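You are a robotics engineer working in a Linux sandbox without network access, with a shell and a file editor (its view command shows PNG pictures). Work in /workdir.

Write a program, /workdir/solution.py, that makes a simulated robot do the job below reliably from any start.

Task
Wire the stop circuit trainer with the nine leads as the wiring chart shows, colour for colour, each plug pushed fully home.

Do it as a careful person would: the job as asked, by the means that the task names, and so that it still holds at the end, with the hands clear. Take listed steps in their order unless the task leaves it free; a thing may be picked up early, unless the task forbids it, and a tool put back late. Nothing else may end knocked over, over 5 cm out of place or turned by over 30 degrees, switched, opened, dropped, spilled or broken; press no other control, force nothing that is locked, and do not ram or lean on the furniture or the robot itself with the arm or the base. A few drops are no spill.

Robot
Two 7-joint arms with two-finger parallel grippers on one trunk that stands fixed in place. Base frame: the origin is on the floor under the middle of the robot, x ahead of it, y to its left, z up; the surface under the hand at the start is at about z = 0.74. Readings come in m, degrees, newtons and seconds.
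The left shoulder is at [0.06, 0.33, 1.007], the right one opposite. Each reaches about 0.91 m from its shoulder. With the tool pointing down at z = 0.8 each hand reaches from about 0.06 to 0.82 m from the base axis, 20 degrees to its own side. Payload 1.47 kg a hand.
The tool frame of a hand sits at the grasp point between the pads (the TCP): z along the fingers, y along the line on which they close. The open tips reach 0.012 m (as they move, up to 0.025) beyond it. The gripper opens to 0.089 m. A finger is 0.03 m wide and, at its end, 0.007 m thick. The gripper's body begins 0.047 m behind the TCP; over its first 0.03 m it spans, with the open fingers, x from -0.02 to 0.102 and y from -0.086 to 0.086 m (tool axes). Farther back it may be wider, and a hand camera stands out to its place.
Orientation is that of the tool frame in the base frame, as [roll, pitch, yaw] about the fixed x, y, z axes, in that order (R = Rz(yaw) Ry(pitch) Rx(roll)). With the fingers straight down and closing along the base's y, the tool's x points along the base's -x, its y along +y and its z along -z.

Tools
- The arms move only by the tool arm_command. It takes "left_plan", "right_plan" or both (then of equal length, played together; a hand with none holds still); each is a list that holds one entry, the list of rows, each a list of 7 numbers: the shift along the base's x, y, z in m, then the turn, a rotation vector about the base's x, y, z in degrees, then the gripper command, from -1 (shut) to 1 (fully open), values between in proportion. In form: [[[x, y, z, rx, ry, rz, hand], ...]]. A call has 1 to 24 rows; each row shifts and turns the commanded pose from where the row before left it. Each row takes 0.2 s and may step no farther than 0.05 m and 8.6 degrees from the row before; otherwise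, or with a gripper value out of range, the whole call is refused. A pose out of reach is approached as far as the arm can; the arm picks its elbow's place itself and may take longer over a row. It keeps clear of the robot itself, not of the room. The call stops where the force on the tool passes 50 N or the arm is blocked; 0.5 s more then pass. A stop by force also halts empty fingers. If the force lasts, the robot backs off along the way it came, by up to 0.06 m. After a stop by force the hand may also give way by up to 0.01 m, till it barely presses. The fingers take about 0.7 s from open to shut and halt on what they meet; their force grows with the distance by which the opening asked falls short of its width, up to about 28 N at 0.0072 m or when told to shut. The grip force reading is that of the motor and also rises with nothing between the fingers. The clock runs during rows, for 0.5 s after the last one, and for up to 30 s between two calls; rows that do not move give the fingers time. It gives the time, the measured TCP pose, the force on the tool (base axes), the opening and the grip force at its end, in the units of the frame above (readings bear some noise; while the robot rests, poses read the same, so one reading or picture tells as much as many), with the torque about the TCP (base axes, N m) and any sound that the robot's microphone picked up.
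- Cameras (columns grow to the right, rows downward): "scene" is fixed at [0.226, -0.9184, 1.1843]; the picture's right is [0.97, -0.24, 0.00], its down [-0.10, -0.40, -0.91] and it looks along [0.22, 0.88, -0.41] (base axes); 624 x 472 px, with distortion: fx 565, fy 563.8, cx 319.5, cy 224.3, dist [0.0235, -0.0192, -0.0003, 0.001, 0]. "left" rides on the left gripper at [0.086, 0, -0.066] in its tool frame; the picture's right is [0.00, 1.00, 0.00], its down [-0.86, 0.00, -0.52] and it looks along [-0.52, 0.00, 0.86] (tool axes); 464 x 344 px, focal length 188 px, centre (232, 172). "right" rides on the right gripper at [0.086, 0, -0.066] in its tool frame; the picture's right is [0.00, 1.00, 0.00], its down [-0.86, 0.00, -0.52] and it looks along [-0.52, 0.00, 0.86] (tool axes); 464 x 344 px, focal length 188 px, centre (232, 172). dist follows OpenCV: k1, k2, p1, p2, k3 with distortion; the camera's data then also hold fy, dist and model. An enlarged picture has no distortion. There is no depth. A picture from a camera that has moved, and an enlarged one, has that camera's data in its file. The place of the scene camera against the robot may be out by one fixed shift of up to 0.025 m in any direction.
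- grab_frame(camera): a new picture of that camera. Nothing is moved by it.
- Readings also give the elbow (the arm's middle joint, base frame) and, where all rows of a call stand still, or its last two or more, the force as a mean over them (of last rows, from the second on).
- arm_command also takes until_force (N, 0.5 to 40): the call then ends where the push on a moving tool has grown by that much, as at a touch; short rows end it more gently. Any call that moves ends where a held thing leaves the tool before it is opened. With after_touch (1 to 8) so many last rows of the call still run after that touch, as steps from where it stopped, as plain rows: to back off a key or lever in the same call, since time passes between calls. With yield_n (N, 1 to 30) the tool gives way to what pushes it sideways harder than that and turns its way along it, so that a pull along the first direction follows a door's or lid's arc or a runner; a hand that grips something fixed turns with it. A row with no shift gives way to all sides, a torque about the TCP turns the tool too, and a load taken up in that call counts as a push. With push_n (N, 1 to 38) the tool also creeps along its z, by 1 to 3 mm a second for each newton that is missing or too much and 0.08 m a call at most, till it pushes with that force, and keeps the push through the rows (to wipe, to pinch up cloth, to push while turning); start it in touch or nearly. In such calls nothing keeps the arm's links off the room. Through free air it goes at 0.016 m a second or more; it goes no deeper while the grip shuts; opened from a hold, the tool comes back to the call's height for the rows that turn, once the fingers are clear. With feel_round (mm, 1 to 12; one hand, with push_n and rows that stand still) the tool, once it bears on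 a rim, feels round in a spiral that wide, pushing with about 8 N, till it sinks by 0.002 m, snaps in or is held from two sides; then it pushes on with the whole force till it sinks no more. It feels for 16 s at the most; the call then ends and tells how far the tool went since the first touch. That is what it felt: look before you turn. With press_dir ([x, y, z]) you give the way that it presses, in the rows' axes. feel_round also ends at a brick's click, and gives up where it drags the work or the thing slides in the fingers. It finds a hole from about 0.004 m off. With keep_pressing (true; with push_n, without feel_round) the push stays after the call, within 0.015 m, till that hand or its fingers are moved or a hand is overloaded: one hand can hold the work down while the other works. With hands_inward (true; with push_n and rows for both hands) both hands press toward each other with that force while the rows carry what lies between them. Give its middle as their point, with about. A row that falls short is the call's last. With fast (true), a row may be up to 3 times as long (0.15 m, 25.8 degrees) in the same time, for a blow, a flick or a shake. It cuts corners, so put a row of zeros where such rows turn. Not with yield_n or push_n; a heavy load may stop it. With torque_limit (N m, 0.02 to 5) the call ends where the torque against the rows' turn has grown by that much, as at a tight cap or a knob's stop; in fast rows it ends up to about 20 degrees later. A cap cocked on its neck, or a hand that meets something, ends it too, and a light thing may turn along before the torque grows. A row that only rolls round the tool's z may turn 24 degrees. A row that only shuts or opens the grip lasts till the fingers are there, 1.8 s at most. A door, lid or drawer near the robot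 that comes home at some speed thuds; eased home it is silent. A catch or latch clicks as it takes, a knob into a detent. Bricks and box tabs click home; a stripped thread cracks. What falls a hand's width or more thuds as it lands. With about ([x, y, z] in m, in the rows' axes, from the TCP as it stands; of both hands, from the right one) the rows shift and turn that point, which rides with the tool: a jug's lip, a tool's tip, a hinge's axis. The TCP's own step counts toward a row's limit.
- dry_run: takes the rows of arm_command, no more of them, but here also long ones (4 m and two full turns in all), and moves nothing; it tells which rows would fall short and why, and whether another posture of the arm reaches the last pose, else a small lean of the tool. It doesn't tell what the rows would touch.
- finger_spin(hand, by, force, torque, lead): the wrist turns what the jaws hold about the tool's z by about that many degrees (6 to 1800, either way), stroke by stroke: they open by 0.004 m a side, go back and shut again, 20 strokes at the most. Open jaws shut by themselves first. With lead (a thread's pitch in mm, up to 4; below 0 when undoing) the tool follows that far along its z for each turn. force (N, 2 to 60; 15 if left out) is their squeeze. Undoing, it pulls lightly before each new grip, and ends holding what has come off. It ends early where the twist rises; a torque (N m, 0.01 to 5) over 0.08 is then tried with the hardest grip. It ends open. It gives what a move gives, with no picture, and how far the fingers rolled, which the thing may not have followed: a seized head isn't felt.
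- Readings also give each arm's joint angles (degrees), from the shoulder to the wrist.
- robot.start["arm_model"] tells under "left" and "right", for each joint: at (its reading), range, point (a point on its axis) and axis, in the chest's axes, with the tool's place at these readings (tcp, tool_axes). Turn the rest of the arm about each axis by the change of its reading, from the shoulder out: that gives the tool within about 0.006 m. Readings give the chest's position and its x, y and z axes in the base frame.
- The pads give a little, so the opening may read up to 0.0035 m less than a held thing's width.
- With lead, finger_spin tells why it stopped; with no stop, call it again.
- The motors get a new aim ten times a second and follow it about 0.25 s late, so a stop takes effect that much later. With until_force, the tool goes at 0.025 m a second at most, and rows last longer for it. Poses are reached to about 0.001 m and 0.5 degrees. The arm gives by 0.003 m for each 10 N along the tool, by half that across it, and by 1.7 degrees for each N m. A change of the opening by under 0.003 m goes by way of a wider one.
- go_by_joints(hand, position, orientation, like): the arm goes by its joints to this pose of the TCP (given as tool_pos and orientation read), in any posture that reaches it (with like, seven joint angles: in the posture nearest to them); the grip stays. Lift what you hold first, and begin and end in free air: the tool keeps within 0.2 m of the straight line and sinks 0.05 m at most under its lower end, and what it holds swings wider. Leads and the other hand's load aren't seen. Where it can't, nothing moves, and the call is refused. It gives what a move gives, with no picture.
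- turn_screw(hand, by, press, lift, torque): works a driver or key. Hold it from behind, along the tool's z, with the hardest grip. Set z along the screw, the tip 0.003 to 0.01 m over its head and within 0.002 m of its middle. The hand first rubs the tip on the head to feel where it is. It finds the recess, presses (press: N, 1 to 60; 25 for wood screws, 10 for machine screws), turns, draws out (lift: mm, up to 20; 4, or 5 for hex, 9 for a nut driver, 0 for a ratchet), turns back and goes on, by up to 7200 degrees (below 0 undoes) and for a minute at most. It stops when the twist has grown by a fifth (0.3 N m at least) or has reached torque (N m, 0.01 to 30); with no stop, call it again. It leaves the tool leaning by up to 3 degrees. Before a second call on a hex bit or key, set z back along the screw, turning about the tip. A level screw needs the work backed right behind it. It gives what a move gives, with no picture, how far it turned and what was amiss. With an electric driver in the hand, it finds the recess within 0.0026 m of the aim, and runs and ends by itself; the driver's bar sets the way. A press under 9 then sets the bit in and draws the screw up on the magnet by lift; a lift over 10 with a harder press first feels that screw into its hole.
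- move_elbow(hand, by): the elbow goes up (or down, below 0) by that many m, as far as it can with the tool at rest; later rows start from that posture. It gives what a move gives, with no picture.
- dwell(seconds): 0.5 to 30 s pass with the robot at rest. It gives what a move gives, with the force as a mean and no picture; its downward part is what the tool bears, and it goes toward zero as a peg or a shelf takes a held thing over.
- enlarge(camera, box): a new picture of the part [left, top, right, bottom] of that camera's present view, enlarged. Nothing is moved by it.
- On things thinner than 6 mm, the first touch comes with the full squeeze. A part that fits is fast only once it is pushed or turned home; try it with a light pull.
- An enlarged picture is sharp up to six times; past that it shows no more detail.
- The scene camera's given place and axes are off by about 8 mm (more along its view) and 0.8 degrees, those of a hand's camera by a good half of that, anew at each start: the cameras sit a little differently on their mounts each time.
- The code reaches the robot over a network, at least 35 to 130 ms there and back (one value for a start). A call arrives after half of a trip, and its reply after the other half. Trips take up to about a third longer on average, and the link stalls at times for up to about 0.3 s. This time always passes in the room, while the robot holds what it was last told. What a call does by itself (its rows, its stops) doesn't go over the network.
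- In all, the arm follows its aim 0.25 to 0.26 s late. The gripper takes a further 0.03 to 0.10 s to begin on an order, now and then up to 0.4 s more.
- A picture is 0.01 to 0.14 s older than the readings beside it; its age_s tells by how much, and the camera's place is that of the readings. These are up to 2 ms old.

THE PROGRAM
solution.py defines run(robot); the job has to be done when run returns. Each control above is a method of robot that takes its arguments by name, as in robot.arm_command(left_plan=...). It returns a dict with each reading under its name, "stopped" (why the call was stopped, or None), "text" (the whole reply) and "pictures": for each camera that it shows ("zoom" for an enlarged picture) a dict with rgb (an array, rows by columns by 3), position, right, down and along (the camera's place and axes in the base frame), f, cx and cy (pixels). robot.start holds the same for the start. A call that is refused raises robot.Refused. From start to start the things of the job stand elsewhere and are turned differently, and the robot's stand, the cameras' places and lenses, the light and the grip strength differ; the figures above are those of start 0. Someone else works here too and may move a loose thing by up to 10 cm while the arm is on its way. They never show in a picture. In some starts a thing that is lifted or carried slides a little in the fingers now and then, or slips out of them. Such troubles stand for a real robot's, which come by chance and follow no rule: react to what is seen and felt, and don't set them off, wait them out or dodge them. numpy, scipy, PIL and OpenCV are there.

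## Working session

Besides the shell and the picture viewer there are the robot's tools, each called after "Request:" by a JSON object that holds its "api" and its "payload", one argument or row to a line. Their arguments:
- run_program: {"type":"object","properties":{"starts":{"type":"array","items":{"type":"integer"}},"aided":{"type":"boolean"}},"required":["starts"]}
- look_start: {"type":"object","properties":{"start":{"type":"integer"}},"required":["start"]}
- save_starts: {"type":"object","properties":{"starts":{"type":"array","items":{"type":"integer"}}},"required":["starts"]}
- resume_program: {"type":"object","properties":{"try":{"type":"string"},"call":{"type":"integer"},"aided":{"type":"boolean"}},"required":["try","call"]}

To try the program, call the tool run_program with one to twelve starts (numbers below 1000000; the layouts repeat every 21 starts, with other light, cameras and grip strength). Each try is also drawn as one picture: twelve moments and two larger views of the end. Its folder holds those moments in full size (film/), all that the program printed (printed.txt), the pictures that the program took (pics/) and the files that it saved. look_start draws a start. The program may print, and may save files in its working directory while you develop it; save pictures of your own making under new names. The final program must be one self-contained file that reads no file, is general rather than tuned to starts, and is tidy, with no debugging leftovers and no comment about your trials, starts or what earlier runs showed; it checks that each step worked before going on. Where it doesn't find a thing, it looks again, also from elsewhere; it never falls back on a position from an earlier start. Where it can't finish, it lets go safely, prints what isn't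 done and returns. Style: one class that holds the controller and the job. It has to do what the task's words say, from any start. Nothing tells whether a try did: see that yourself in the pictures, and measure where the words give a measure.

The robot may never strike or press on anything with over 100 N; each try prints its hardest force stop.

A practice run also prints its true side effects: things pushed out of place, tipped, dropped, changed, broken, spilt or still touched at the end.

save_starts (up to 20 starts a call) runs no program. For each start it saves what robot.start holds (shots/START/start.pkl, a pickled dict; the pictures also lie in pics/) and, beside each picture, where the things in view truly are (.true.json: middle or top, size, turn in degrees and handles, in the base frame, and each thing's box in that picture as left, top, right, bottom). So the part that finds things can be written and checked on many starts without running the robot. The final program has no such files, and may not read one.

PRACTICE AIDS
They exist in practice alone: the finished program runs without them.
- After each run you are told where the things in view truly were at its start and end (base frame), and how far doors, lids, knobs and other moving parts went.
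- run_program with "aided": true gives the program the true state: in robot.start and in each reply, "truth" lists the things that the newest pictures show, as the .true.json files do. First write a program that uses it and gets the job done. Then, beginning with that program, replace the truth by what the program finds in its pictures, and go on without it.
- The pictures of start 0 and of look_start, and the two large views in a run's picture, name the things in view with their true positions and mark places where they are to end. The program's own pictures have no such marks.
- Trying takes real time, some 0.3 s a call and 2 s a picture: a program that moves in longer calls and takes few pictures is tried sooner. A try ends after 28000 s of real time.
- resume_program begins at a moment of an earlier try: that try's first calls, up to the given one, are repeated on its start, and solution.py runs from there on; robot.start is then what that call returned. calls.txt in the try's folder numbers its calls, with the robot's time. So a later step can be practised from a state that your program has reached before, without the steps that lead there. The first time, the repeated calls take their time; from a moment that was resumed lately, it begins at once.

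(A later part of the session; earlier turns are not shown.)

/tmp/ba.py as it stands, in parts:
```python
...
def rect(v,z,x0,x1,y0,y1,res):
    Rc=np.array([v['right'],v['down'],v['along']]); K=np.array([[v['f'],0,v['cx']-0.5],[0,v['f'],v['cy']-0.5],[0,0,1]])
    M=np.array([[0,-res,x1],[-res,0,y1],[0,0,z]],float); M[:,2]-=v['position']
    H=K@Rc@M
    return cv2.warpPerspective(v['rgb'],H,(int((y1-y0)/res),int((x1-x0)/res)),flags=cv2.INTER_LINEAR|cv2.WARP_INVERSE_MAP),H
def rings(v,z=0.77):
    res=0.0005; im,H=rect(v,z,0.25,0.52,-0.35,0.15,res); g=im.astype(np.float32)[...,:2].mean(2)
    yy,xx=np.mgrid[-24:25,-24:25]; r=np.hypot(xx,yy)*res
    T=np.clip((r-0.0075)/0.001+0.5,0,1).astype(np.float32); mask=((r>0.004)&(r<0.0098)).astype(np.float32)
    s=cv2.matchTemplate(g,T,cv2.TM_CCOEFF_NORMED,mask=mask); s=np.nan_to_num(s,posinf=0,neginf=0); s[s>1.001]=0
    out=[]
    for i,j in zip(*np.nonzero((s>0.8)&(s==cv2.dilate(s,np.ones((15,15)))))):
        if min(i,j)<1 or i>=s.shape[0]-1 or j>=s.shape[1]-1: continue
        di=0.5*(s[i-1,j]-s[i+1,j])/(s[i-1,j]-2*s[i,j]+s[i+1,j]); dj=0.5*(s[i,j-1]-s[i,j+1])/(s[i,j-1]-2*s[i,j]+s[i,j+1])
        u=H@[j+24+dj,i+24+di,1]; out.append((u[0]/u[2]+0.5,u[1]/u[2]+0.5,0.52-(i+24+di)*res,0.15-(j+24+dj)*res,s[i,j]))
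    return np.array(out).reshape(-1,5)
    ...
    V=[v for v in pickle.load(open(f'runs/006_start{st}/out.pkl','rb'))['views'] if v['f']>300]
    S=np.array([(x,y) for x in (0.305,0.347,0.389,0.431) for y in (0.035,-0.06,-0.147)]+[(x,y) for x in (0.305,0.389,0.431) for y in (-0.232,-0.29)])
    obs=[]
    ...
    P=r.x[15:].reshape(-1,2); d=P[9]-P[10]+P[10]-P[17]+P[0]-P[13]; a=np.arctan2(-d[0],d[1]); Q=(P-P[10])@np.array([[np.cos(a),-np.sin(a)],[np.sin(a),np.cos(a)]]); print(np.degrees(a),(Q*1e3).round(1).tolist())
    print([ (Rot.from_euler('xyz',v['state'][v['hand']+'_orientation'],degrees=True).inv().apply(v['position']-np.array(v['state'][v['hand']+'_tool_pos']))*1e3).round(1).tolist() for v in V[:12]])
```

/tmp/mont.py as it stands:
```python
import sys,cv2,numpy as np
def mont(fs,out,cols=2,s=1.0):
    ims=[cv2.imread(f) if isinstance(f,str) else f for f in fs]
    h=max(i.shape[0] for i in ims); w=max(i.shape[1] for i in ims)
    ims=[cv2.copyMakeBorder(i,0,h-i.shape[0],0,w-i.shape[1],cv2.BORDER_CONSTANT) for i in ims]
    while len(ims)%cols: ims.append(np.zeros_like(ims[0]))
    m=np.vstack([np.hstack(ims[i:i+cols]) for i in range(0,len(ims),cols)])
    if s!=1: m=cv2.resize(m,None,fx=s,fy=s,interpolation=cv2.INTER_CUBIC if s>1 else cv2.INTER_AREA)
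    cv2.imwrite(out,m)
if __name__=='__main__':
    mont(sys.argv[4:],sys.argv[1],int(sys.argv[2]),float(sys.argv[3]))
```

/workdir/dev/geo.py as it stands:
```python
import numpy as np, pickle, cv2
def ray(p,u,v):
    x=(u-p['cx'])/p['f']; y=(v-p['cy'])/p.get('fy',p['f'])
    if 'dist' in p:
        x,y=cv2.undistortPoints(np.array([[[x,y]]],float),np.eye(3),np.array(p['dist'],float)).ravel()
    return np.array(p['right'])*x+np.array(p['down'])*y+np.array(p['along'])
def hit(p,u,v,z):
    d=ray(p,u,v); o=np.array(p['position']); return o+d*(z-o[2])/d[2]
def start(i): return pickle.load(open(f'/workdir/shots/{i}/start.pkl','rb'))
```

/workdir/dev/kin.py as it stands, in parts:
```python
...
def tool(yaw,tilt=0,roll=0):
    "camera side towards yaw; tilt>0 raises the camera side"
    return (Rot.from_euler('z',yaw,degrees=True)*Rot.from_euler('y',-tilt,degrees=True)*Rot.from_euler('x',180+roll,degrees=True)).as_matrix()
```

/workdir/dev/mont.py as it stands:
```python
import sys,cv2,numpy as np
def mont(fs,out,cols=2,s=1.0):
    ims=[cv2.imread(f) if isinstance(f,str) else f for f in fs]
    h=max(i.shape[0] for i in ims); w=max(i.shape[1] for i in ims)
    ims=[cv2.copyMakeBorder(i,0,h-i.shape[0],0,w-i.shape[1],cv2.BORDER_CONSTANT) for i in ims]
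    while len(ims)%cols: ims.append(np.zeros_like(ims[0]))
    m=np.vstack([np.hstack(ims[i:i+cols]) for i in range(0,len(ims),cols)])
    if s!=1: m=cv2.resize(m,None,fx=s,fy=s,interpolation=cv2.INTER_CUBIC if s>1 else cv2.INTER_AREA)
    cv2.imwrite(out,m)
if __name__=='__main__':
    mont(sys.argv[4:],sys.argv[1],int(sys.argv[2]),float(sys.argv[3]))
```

View /tmp/m.png

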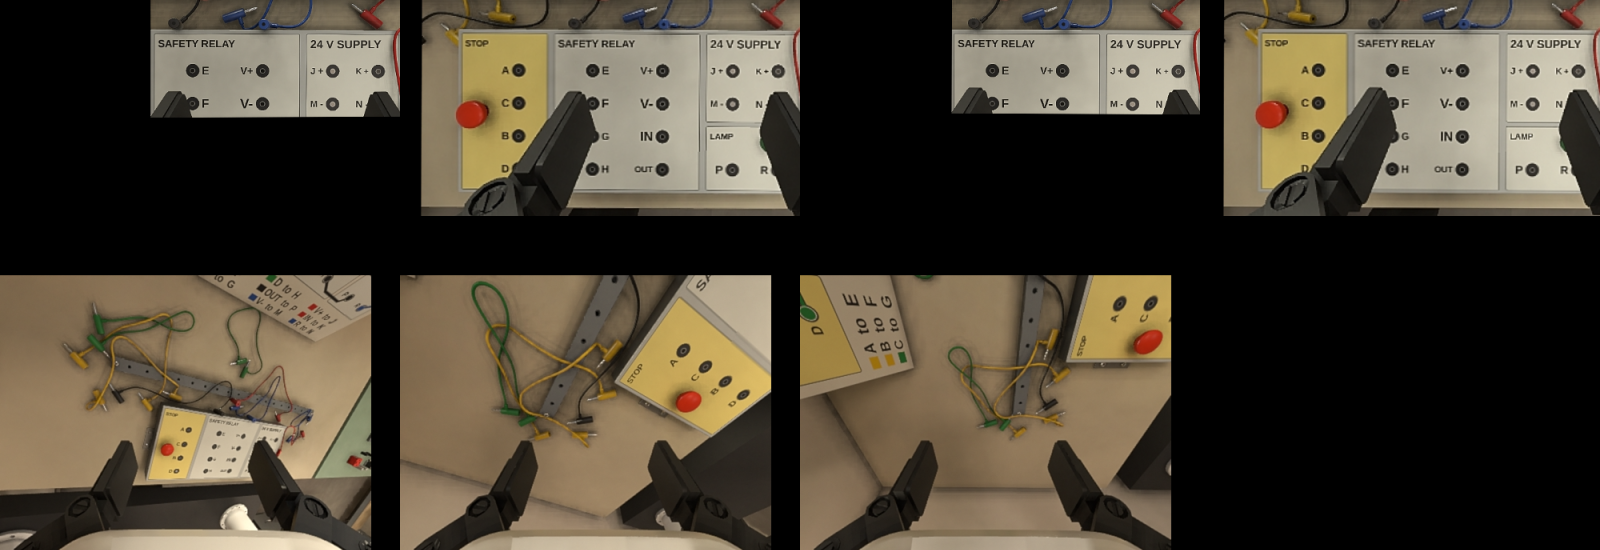

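```bash
cd /workdir; python3 - <<'EOF'
s=open('/tmp/ba.py').read()
a=s.index("    T=np.clip"); b=s.index("    out=[]")
s=s[:a]+"""    ki=np.exp(-((r-0.0068)/0.0009)**2); ko=np.exp(-((r-0.0092)/0.0009)**2); ki/=ki.sum(); ko/=ko.sum()
    I=cv2.filter2D(g,-1,ki); O=cv2.filter2D(g,-1,ko); s=((O-I)/(O+10))[24:-24,24:-24]
"""+s[b:].replace("s>0.8","s>0.45")
open('/tmp/ba.py','w').write(s)
EOF
python3 /tmp/ba.py
```

```text
0 83 rms mm 6.151016939767186 z 0.7566696343444836
[[-14.6982  31.7779 157.0073]
 [ 12.1463   5.8491  84.0612]] [[-21.8453  -8.1446  -1.8307]
 [ -5.941    4.3871  -3.2059]] [-0.7152 -0.4212]
per view [ 6.28  5.1   2.48  6.86  4.48  2.16  7.1   3.83  5.5  12.51  0.    4.91  7.94  6.78  6.1   7.1   4.98] [ 1  1  4 11  6  9  1  2 14  5  0  5  3  3  3  6  9]
[[ 0.2982  0.0903]
 [ 0.3006 -0.0616]
 [ 0.2882 -0.155 ]
 [ 0.3126  0.1083]
 [ 0.3446 -0.0431]
 [ 0.3437 -0.1446]
 [ 0.3719  0.0629]
 [ 0.3917 -0.0244]
 [ 0.3899 -0.1466]
 [ 0.5124  0.727 ]
 [ 0.4624 -0.0602]
 [ 0.439  -0.1448]
 [ 0.2933 -0.266 ]
 [ 0.0612 -0.4112]
 [ 0.3591 -0.2997]
 [ 0.3652 -0.3234]
 [ 0.4411 -0.2288]
 [ 0.4454 -0.3501]]
-10.900308845219763 [[-189.7, 116.7], [-158.6, -32.0], [-153.1, -126.0], [-179.0, 137.1], [-118.9, -5.5], [-100.7, -105.3], [-112.2, 103.8], [-76.2, 21.8], [-54.9, -98.6], [-99.8, 782.5], [0.0, 0.0], [-7.1, -87.5], [-127.1, -234.1], [-327.6, -420.6], [-56.2, -254.7], [-45.7, -276.8], [10.9, -169.6], [38.1, -287.9]]
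[[86.5, -0.8, -65.4], [86.6, -0.8, -66.1], [87.0, -0.0, -65.4], [87.1, 0.7, -65.8], [86.7, -0.8, -66.0], [85.6, -0.7, -65.9], [86.0, -0.6, -66.4], [86.2, -0.6, -65.2], [86.5, -0.6, -65.4], [86.8, -0.5, -65.8], [85.8, 0.2, -67.0], [86.5, 0.8, -66.1]]
21 85 rms mm 5.689181333597248 z 0.6920276311605653
[[ -43.3462   -0.7604  219.2542]
 [  76.8479 -115.7657  242.6208]] [[-19.8013 -10.9438  -9.5879]
 [-14.3603  17.2771 -23.6767]] [-0.8223 -0.8724]
per view [ 0.    0.    5.94  7.79  3.49  2.64  7.77  0.6   3.87  5.97  6.13  7.89  3.47  3.77  5.   15.05  2.52] [ 0  0  4 18  4  7  1  2 16  5  1  6  1  5  7  1  7]
-14.519089464967955 [[-213.0, 77.5], [-198.0, -101.4], [-89.9, -343.8], [-240.3, 23.7], [-102.5, -104.1], [-168.1, -206.9], [-139.8, 374.7], [-99.3, -102.5], [-30.7, -204.4], [-3227.1, 18927126.4], [0.0, 0.0], [33.5, -202.6], [-93.2, -404.8], [-3473.0, -2664.9], [-106.6, -435.3], [-71.6, -560.8], [-12.4, -683.1], [32.9, -540.9]]
[[86.9, -0.2, -65.5], [86.6, -0.3, -65.7], [86.9, 0.7, -65.8], [86.5, 0.7, -65.5], [87.0, -0.4, -65.8], [86.2, -1.1, -65.6], [86.6, -1.1, -65.7], [86.5, 0.2, -65.5], [87.0, 0.0, -65.5], [86.8, -0.4, -65.8], [86.0, -0.2, -66.3], [85.5, 0.1, -66.7]]
42 86 rms mm 6.6083238220653024 z 0.7810042399066414
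[[ -5.2856  30.0726 110.3065]
 [ 27.8746   3.831   39.4571]] [[-16.9054  -4.5422  -4.5512]
 [ -4.5909   7.3629  -5.3263]] [-0.6165 -0.2958]
per view [ 0.    7.54  3.74  6.71  8.15  4.19  7.27  4.18  6.54  8.71  0.    3.88 12.51  2.87  7.05 10.45  5.77] [ 0  1  7 15  3  7  2  3 13  6  0  4  2  3  4  4 12]
-10.812669520447947 [[-177.7, 114.2], [-145.0, -8.9], [-132.2, -116.1], [-150.2, 146.7], [-105.1, -18.6], [-98.5, -106.8], [-3043.9, -4973.6], [-44.9, -7.4], [-41.1, -106.1], [-32.9, 325.1], [0.0, 0.0], [-7.3, -98.9], [-115.5, -203.1], [-234.4, -6832.7], [-41.5, -238.7], [-28.4, -256.7], [-812.2, 7222.5], [23.9, -247.2]]
[[86.7, -0.2, -65.2], [86.9, -0.2, -65.4], [86.6, 0.5, -66.3], [87.3, 0.6, -65.7], [86.9, -0.3, -65.8], [86.2, -0.8, -65.7], [86.5, -0.2, -65.6], [86.6, 0.3, -65.4], [87.0, -0.3, -65.7], [87.0, -0.3, -65.8], [87.4, -0.2, -65.4], [87.3, 0.2, -65.9]]
```

```bash
cd /workdir; cat > /tmp/t.py <<'EOF'
import sys; sys.path.insert(0,'/tmp')
from ba import *
from mont import mont
V=[v for v in pickle.load(open(f'runs/006_start0/out.pkl','rb'))['views'] if v['f']>300]
ims=[]
for v in (V[3],V[8]):
    im=rect(v,0.77,0.25,0.52,-0.35,0.15,0.0005)[0][...,::-1].copy()
    for u,w,x,y,s in rings(v): cv2.circle(im,(int((0.15-y)/0.0005),int((0.52-x)/0.0005)),15,(0,0,255))
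    ims.append(im)
mont(ims,'/tmp/m.png',2,0.8)
EOF
python3 /tmp/t.py
```

```text
(no output)
```

View /tmp/m.png

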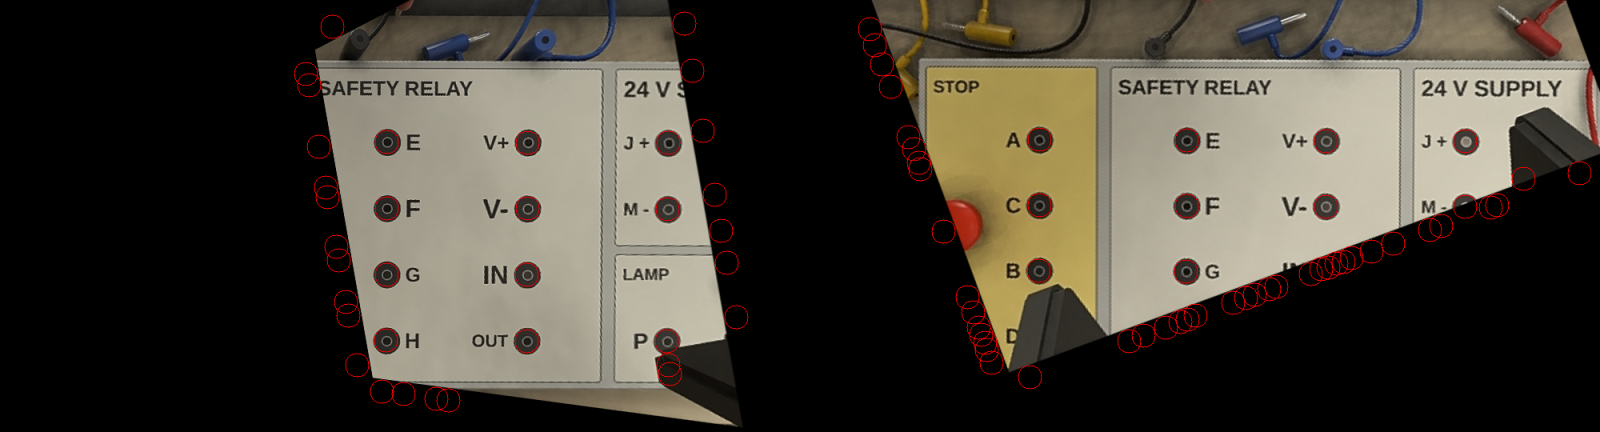

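```bash
cd /workdir; python3 - <<'EOF'
s=open('/tmp/ba.py').read()
s=s.replace("for y in (0.035,-0.06,-0.147)","for y in (0.0,-0.092,-0.18)").replace("for y in (-0.232,-0.29)","for y in (-0.267,-0.325)")
s=s.replace("        u=H@[j+24+dj,i+24+di,1];","""        from scipy.ndimage import map_coordinates
        an=np.arange(32)*np.pi/16; rr=np.arange(11,21,0.25); pr=map_coordinates(g,[i+24+np.sin(an)[:,None]*rr,j+24+np.cos(an)[:,None]*rr],order=1)
        lo,hi=np.median(pr[:,0]),np.median(pr[:,-1]); ok=(pr[:,-1]>0.8*hi)&(pr[:,0]<lo+0.2*(hi-lo))
        if ok.sum()<26: continue
        rad=21-0.25*((pr-lo)/(hi-lo)).clip(0,1).sum(1); c=np.linalg.lstsq(np.c_[np.sin(an),np.cos(an),np.ones(32)][ok],rad[ok],rcond=None)[0]; di,dj=c[:2]; RAD.append(c[2]*res)
        u=H@[j+24+dj,i+24+di,1];""").replace("def rings","RAD=[]\ndef rings")
s+="    print(np.median(RAD))\n"
s=s.replace("    print([ (Rot","    if 0: print([ (Rot")
open('/tmp/ba.py','w').write(s)
EOF
python3 /tmp/ba.py
```

```text
0 101 rms mm 0.2324077116585296 z 0.7756534542440174
[[ 0.982   1.4144  3.1242]
 [-3.0245  0.4066 -5.6594]] [[0.2684 0.1231 0.5153]
 [0.6336 0.9652 0.0698]] [0.0017 0.0054]
per view [0.15 0.09 0.3  0.17 0.26 0.31 0.34 0.   0.12 0.14 0.43 0.31 0.22 0.27 0.13 0.06 0.13] [ 6  6  6 10 12  7  4  0  9  3  4  6  7  7  4  3  7]
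[[ 0.3101 -0.0053]
 [ 0.3106 -0.0948]
 [ 0.3109 -0.1794]
 [ 0.3497 -0.0053]
 [ 0.3502 -0.0949]
 [ 0.3508 -0.1793]
 [ 0.3895 -0.0052]
 [ 0.3899 -0.0947]
 [ 0.3905 -0.1793]
 [ 0.4293 -0.005 ]
 [ 0.4297 -0.0945]
 [ 0.4303 -0.1791]
 [ 0.3116 -0.2641]
 [ 0.3419 -0.4759]
 [ 0.3908 -0.2639]
 [ 0.3914 -0.3183]
 [ 0.4307 -0.2637]
 [ 0.4308 -0.3185]]
2.4319666955688404 [[-115.7, 94.2], [-119.0, 4.8], [-122.3, -79.8], [-76.2, 92.5], [-79.4, 3.0], [-82.4, -81.4], [-36.4, 90.9], [-39.7, 1.5], [-42.7, -83.0], [3.4, 89.4], [0.0, 0.0], [-3.0, -84.5], [-125.2, -164.4], [-103.9, -377.3], [-46.1, -167.6], [-47.8, -222.0], [-6.2, -169.0], [-8.4, -223.9]]
0.008362346738576889
21 103 rms mm 0.1586471176550808 z 0.774738671177991
[[-0.8164  2.5834  6.7878]
 [ 2.3846  4.3224 -1.5775]] [[ 0.0784 -0.3787  0.1282]
 [-0.0759 -0.3174  0.192 ]] [ 0.0011 -0.0002]
per view [0.2  0.14 0.35 0.09 0.13 0.11 0.07 0.   0.11 0.06 0.07 0.19 0.1  0.13 0.32 0.11 0.06] [ 6  6  6 10 11  8  4  0  8  4  3  6  7  8  5  3  8]
-0.9877790389520461 [[-122.1, 87.5], [-120.0, -2.5], [-118.2, -87.7], [-82.2, 88.4], [-80.0, -1.8], [-78.1, -86.9], [-42.0, 89.2], [-40.0, -0.9], [-38.2, -86.0], [-2.0, 90.1], [0.0, 0.0], [1.9, -85.1], [-116.0, -172.7], [-129.1, -245.6], [-36.3, -171.1], [-34.8, -226.1], [3.8, -170.2], [4.9, -225.4]]
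0.008324995413422583
42 101 rms mm 0.16228967593661822 z 0.7747019316368521
[[-2.5539  3.4544  0.7416]
 [ 5.6547  8.4201 -8.7462]] [[-0.2611 -0.0337  0.4079]
 [-0.3492  0.5367  0.2359]] [-0.0012 -0.0017]
per view [0.14 0.15 0.2  0.13 0.2  0.09 0.11 0.   0.1  0.17 0.08 0.23 0.13 0.26 0.22 0.09 0.07] [ 6  6  7 10 10  8  4  0  8  3  3  6  7  8  4  3  8]
1.5295557862990032 [[-118.1, 93.0], [-120.1, 2.8], [-122.1, -82.5], [-78.2, 91.9], [-80.2, 1.8], [-82.0, -83.4], [-38.1, 91.0], [-40.1, 0.9], [-41.8, -84.3], [1.9, 90.1], [0.0, 0.0], [-1.7, -85.2], [-124.0, -167.7], [-111.4, -221.6], [-43.7, -169.5], [-44.8, -224.7], [-3.6, -170.3], [-4.8, -225.8]]
0.008184730932116505
```

```bash
cd /workdir; cat > /tmp/t.py <<'EOF'
import sys; sys.path.insert(0,'/tmp')
from ba import *
for st in (0,21):
    D=pickle.load(open(f'runs/006_start{st}/out.pkl','rb')); V=[v for v in D['views'] if v['f']>300][:10]; L=D['log'][:10]
    import re
    t=[l for l in open(f'runs/006_start{st}/printed.txt') if l.startswith('jgo')][0]; a=re.findall(r'\[([^\]]*)\]',t); meas=np.array(eval(a[0])); Rm=Rot.from_euler('xyz',eval(a[1]),degrees=True).as_matrix()
    cmd=np.array([0.45,-0.25,1.0]); Rc=tool(0,31)
    N=np.array([[0,1,0],[-0.8558,0,-0.5173],[-0.5173,0,0.8558]])
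    for v,l in zip(V,L):
        cmd=cmd+l[3]-meas; Rc=l[4]@Rm.T@Rc
        meas=np.array(v['state']['right_tool_pos']); Rm=Rot.from_euler('xyz',v['state']['right_orientation'],degrees=True).as_matrix()
        Rt=np.array([v['right'],v['down'],v['along']]).T@N; pt=v['position']-Rt@[0.0865,0,-0.0658]
        print(((meas-cmd)*1e3).round(1),((pt-cmd)*1e3).round(1),Rot.from_matrix(Rm@Rc.T).as_rotvec(degrees=True).round(2),Rot.from_matrix(Rt@Rc.T).as_rotvec(degrees=True).round(2))
EOF
python3 /tmp/t.py
```

```text
[-1.2  0.3  1. ] [-1.   0.9  0.7] [0.08 0.1  0.05] [0.02 0.1  0.12]
[-0.4  0.7 -0.4] [-0.3  1.4 -0.2] [-0.  -0.  -0.2] [-0.03 -0.08 -0.17]
[ 0.2  0.2 -0.5] [ 0.5  0.6 -0.6] [-0.13 -0.03 -0.05] [-0.18 -0.01  0.05]
[ 0.8  0.5 -0.2] [ 1.6  1.2 -0.2] [ 0.12 -0.08 -0.1 ] [ 0.1  -0.11 -0.02]
[ 0.6  0.3 -0. ] [0.9 1.  0.1] [ 0.1  0.1 -0.1] [ 0.11  0.02 -0.01]
[ 0.3 -0.7 -0. ] [ 0.9  0.3 -0.2] [-0.19 -0.07  0.01] [-0.2  -0.13  0.05]
[0.3 0.4 0.3] [0.  1.2 0.3] [ 0.15 -0.09 -0.14] [ 0.09 -0.13 -0.09]
[-0.  -0.5  0.4] [ 0.1  0.1 -0.2] [-0.16  0.15 -0.11] [-0.23  0.17 -0.05]
[-0.5 -0.2 -0.3] [-0.4  0.3 -0.7] [-0.01  0.1   0.16] [-0.08  0.04  0.22]
[-0.  -0.4 -0.2] [ 0.4  0.1 -0.2] [ 0.07  0.1  -0.06] [ 0.06  0.05 -0.02]
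[-0.6  0.3  2. ] [-0.2  0.5  2. ] [ 0.08 -0.1  -0.25] [ 0.09 -0.07 -0.17]
[0.1 0.5 1.1] [0.3 0.8 1. ] [-0.17 -0.2  -0.  ] [-0.11 -0.26  0.08]
[-0.4 -0.3  0.4] [ 0.5 -0.3  0.6] [-0.22  0.02 -0.05] [-0.19 -0.06 -0.02]
[-0.3  0.4  0.9] [0.5 0.6 0.6] [ 0.14 -0.18  0.3 ] [ 0.15 -0.16  0.34]
[ 0.  -0.1  0.6] [0.6 0.1 0.5] [ 0.1 -0.1 -0.2] [ 0.09 -0.14 -0.07]
[ 0.1 -0.4  0.4] [1.  0.1 0.1] [-0.27 -0.21  0.05] [-0.25 -0.18  0.1 ]
[-0.4 -0.4  1.3] [0.3 0.4 1.3] [-0.11 -0.17 -0.23] [-0.11 -0.17 -0.08]
[-0.4 -1.4  1.6] [-0.1 -1.4  1.5] [-0.01 -0.12  0.1 ] [ 0.04 -0.15  0.03]
[0.8 0.8 0.8] [1.3 1.  0.8] [ 0.11 -0.28  0.21] [ 0.1  -0.29  0.21]
[-0.5 -1.6  0.1] [-0.2 -1.3  0.2] [-0.13 -0.1   0.05] [-0.1  -0.12  0.15]
```

```bash
cd /workdir
cat > /tmp/t.py <<'EOF'
import json,numpy as np
for i in range(21):
    T=json.load(open(f'shots/{i}/pics/000_scene.true.json'))['things']
    P=[t for t in T if 'plug' in t['name']]
    print(i,'z',np.median([t['centre'][2] for t in P if t['tilt']>85]),'tilts',[t['tilt'] for t in P],set(t['name'].split()[-1] for t in T),[ (t['centre'][2]) for t in P if t['tilt']<25])
EOF
python3 /tmp/t.py
```

```text
0 z 0.746 tilts [90, 90, 90, 90, 75, 90, 90, 90, 16, 90] {'plug', 'lead'} [0.762]
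1 z 0.746 tilts [90, 77, 90, 90, 90, 90, 0, 90, 90, 90] {'plug', 'lead'} [0.768]
2 z 0.746 tilts [90, 90, 90, 90, 90, 90, 90, 0, 1, 90] {'plug', 'lead'} [0.768, 0.768]
3 z 0.747 tilts [90, 90, 90, 90, 90, 0, 90, 1, 90, 0] {'plug', 'lead'} [0.768, 0.768, 0.768]
4 z 0.746 tilts [90, 90, 90, 90, 90, 5, 2, 90, 90, 0] {'plug', 'lead'} [0.764, 0.768, 0.768]
5 z 0.746 tilts [90, 90, 90, 90, 90, 90, 90, 90, 90, 13] {'plug', 'lead'} [0.763]
6 z 0.746 tilts [90, 90, 90, 82, 90, 90, 90, 90, 90, 90] {'plug', 'lead'} []
7 z 0.747 tilts [90, 90, 90, 90, 90, 90, 90, 65, 90, 90] {'plug', 'lead'} []
8 z 0.7464999999999999 tilts [80, 90, 90, 90, 0, 90, 90, 90, 90, 99] {'plug', 'lead'} [0.768]
9 z 0.747 tilts [90, 1, 90, 90, 90, 0, 90, 90, 90, 82] {'plug', 'lead'} [0.768, 0.768]
10 z 0.746 tilts [90, 90, 82, 79, 90, 90, 90, 90, 90, 90] {'plug', 'lead'} []
11 z 0.746 tilts [90, 90, 90, 90, 90, 77, 91, 90, 90, 0] {'plug', 'lead'} [0.768]
12 z 0.746 tilts [90, 90, 90, 90, 90, 90, 90, 86, 0, 90] {'plug', 'lead'} [0.768]
13 z 0.746 tilts [90, 90, 90, 90, 5, 90, 90, 90, 90, 3] {'plug', 'lead'} [0.764, 0.768]
14 z 0.746 tilts [90, 90, 90, 90, 90, 36, 90, 90, 56, 94] {'plug', 'lead'} []
15 z 0.746 tilts [90, 90, 90, 0, 90, 90, 3, 90, 90, 90] {'plug', 'lead'} [0.768, 0.768]
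16 z 0.746 tilts [90, 90, 90, 90, 90, 90, 90, 90, 5, 0] {'plug', 'lead'} [0.764, 0.768]
17 z 0.746 tilts [90, 90, 90, 90, 90, 90, 90, 0, 2, 90] {'plug', 'lead'} [0.768, 0.768]
18 z 0.747 tilts [90, 90, 92, 90, 90, 0, 90, 90, 35, 83] {'plug', 'lead'} [0.768]
19 z 0.746 tilts [90, 90, 90, 90, 90, 90, 72, 90, 78, 90] {'plug', 'lead'} []
20 z 0.7464999999999999 tilts [90, 90, 90, 90, 15, 90, 0, 90, 90, 90] {'plug', 'lead'} [0.764, 0.768]
```

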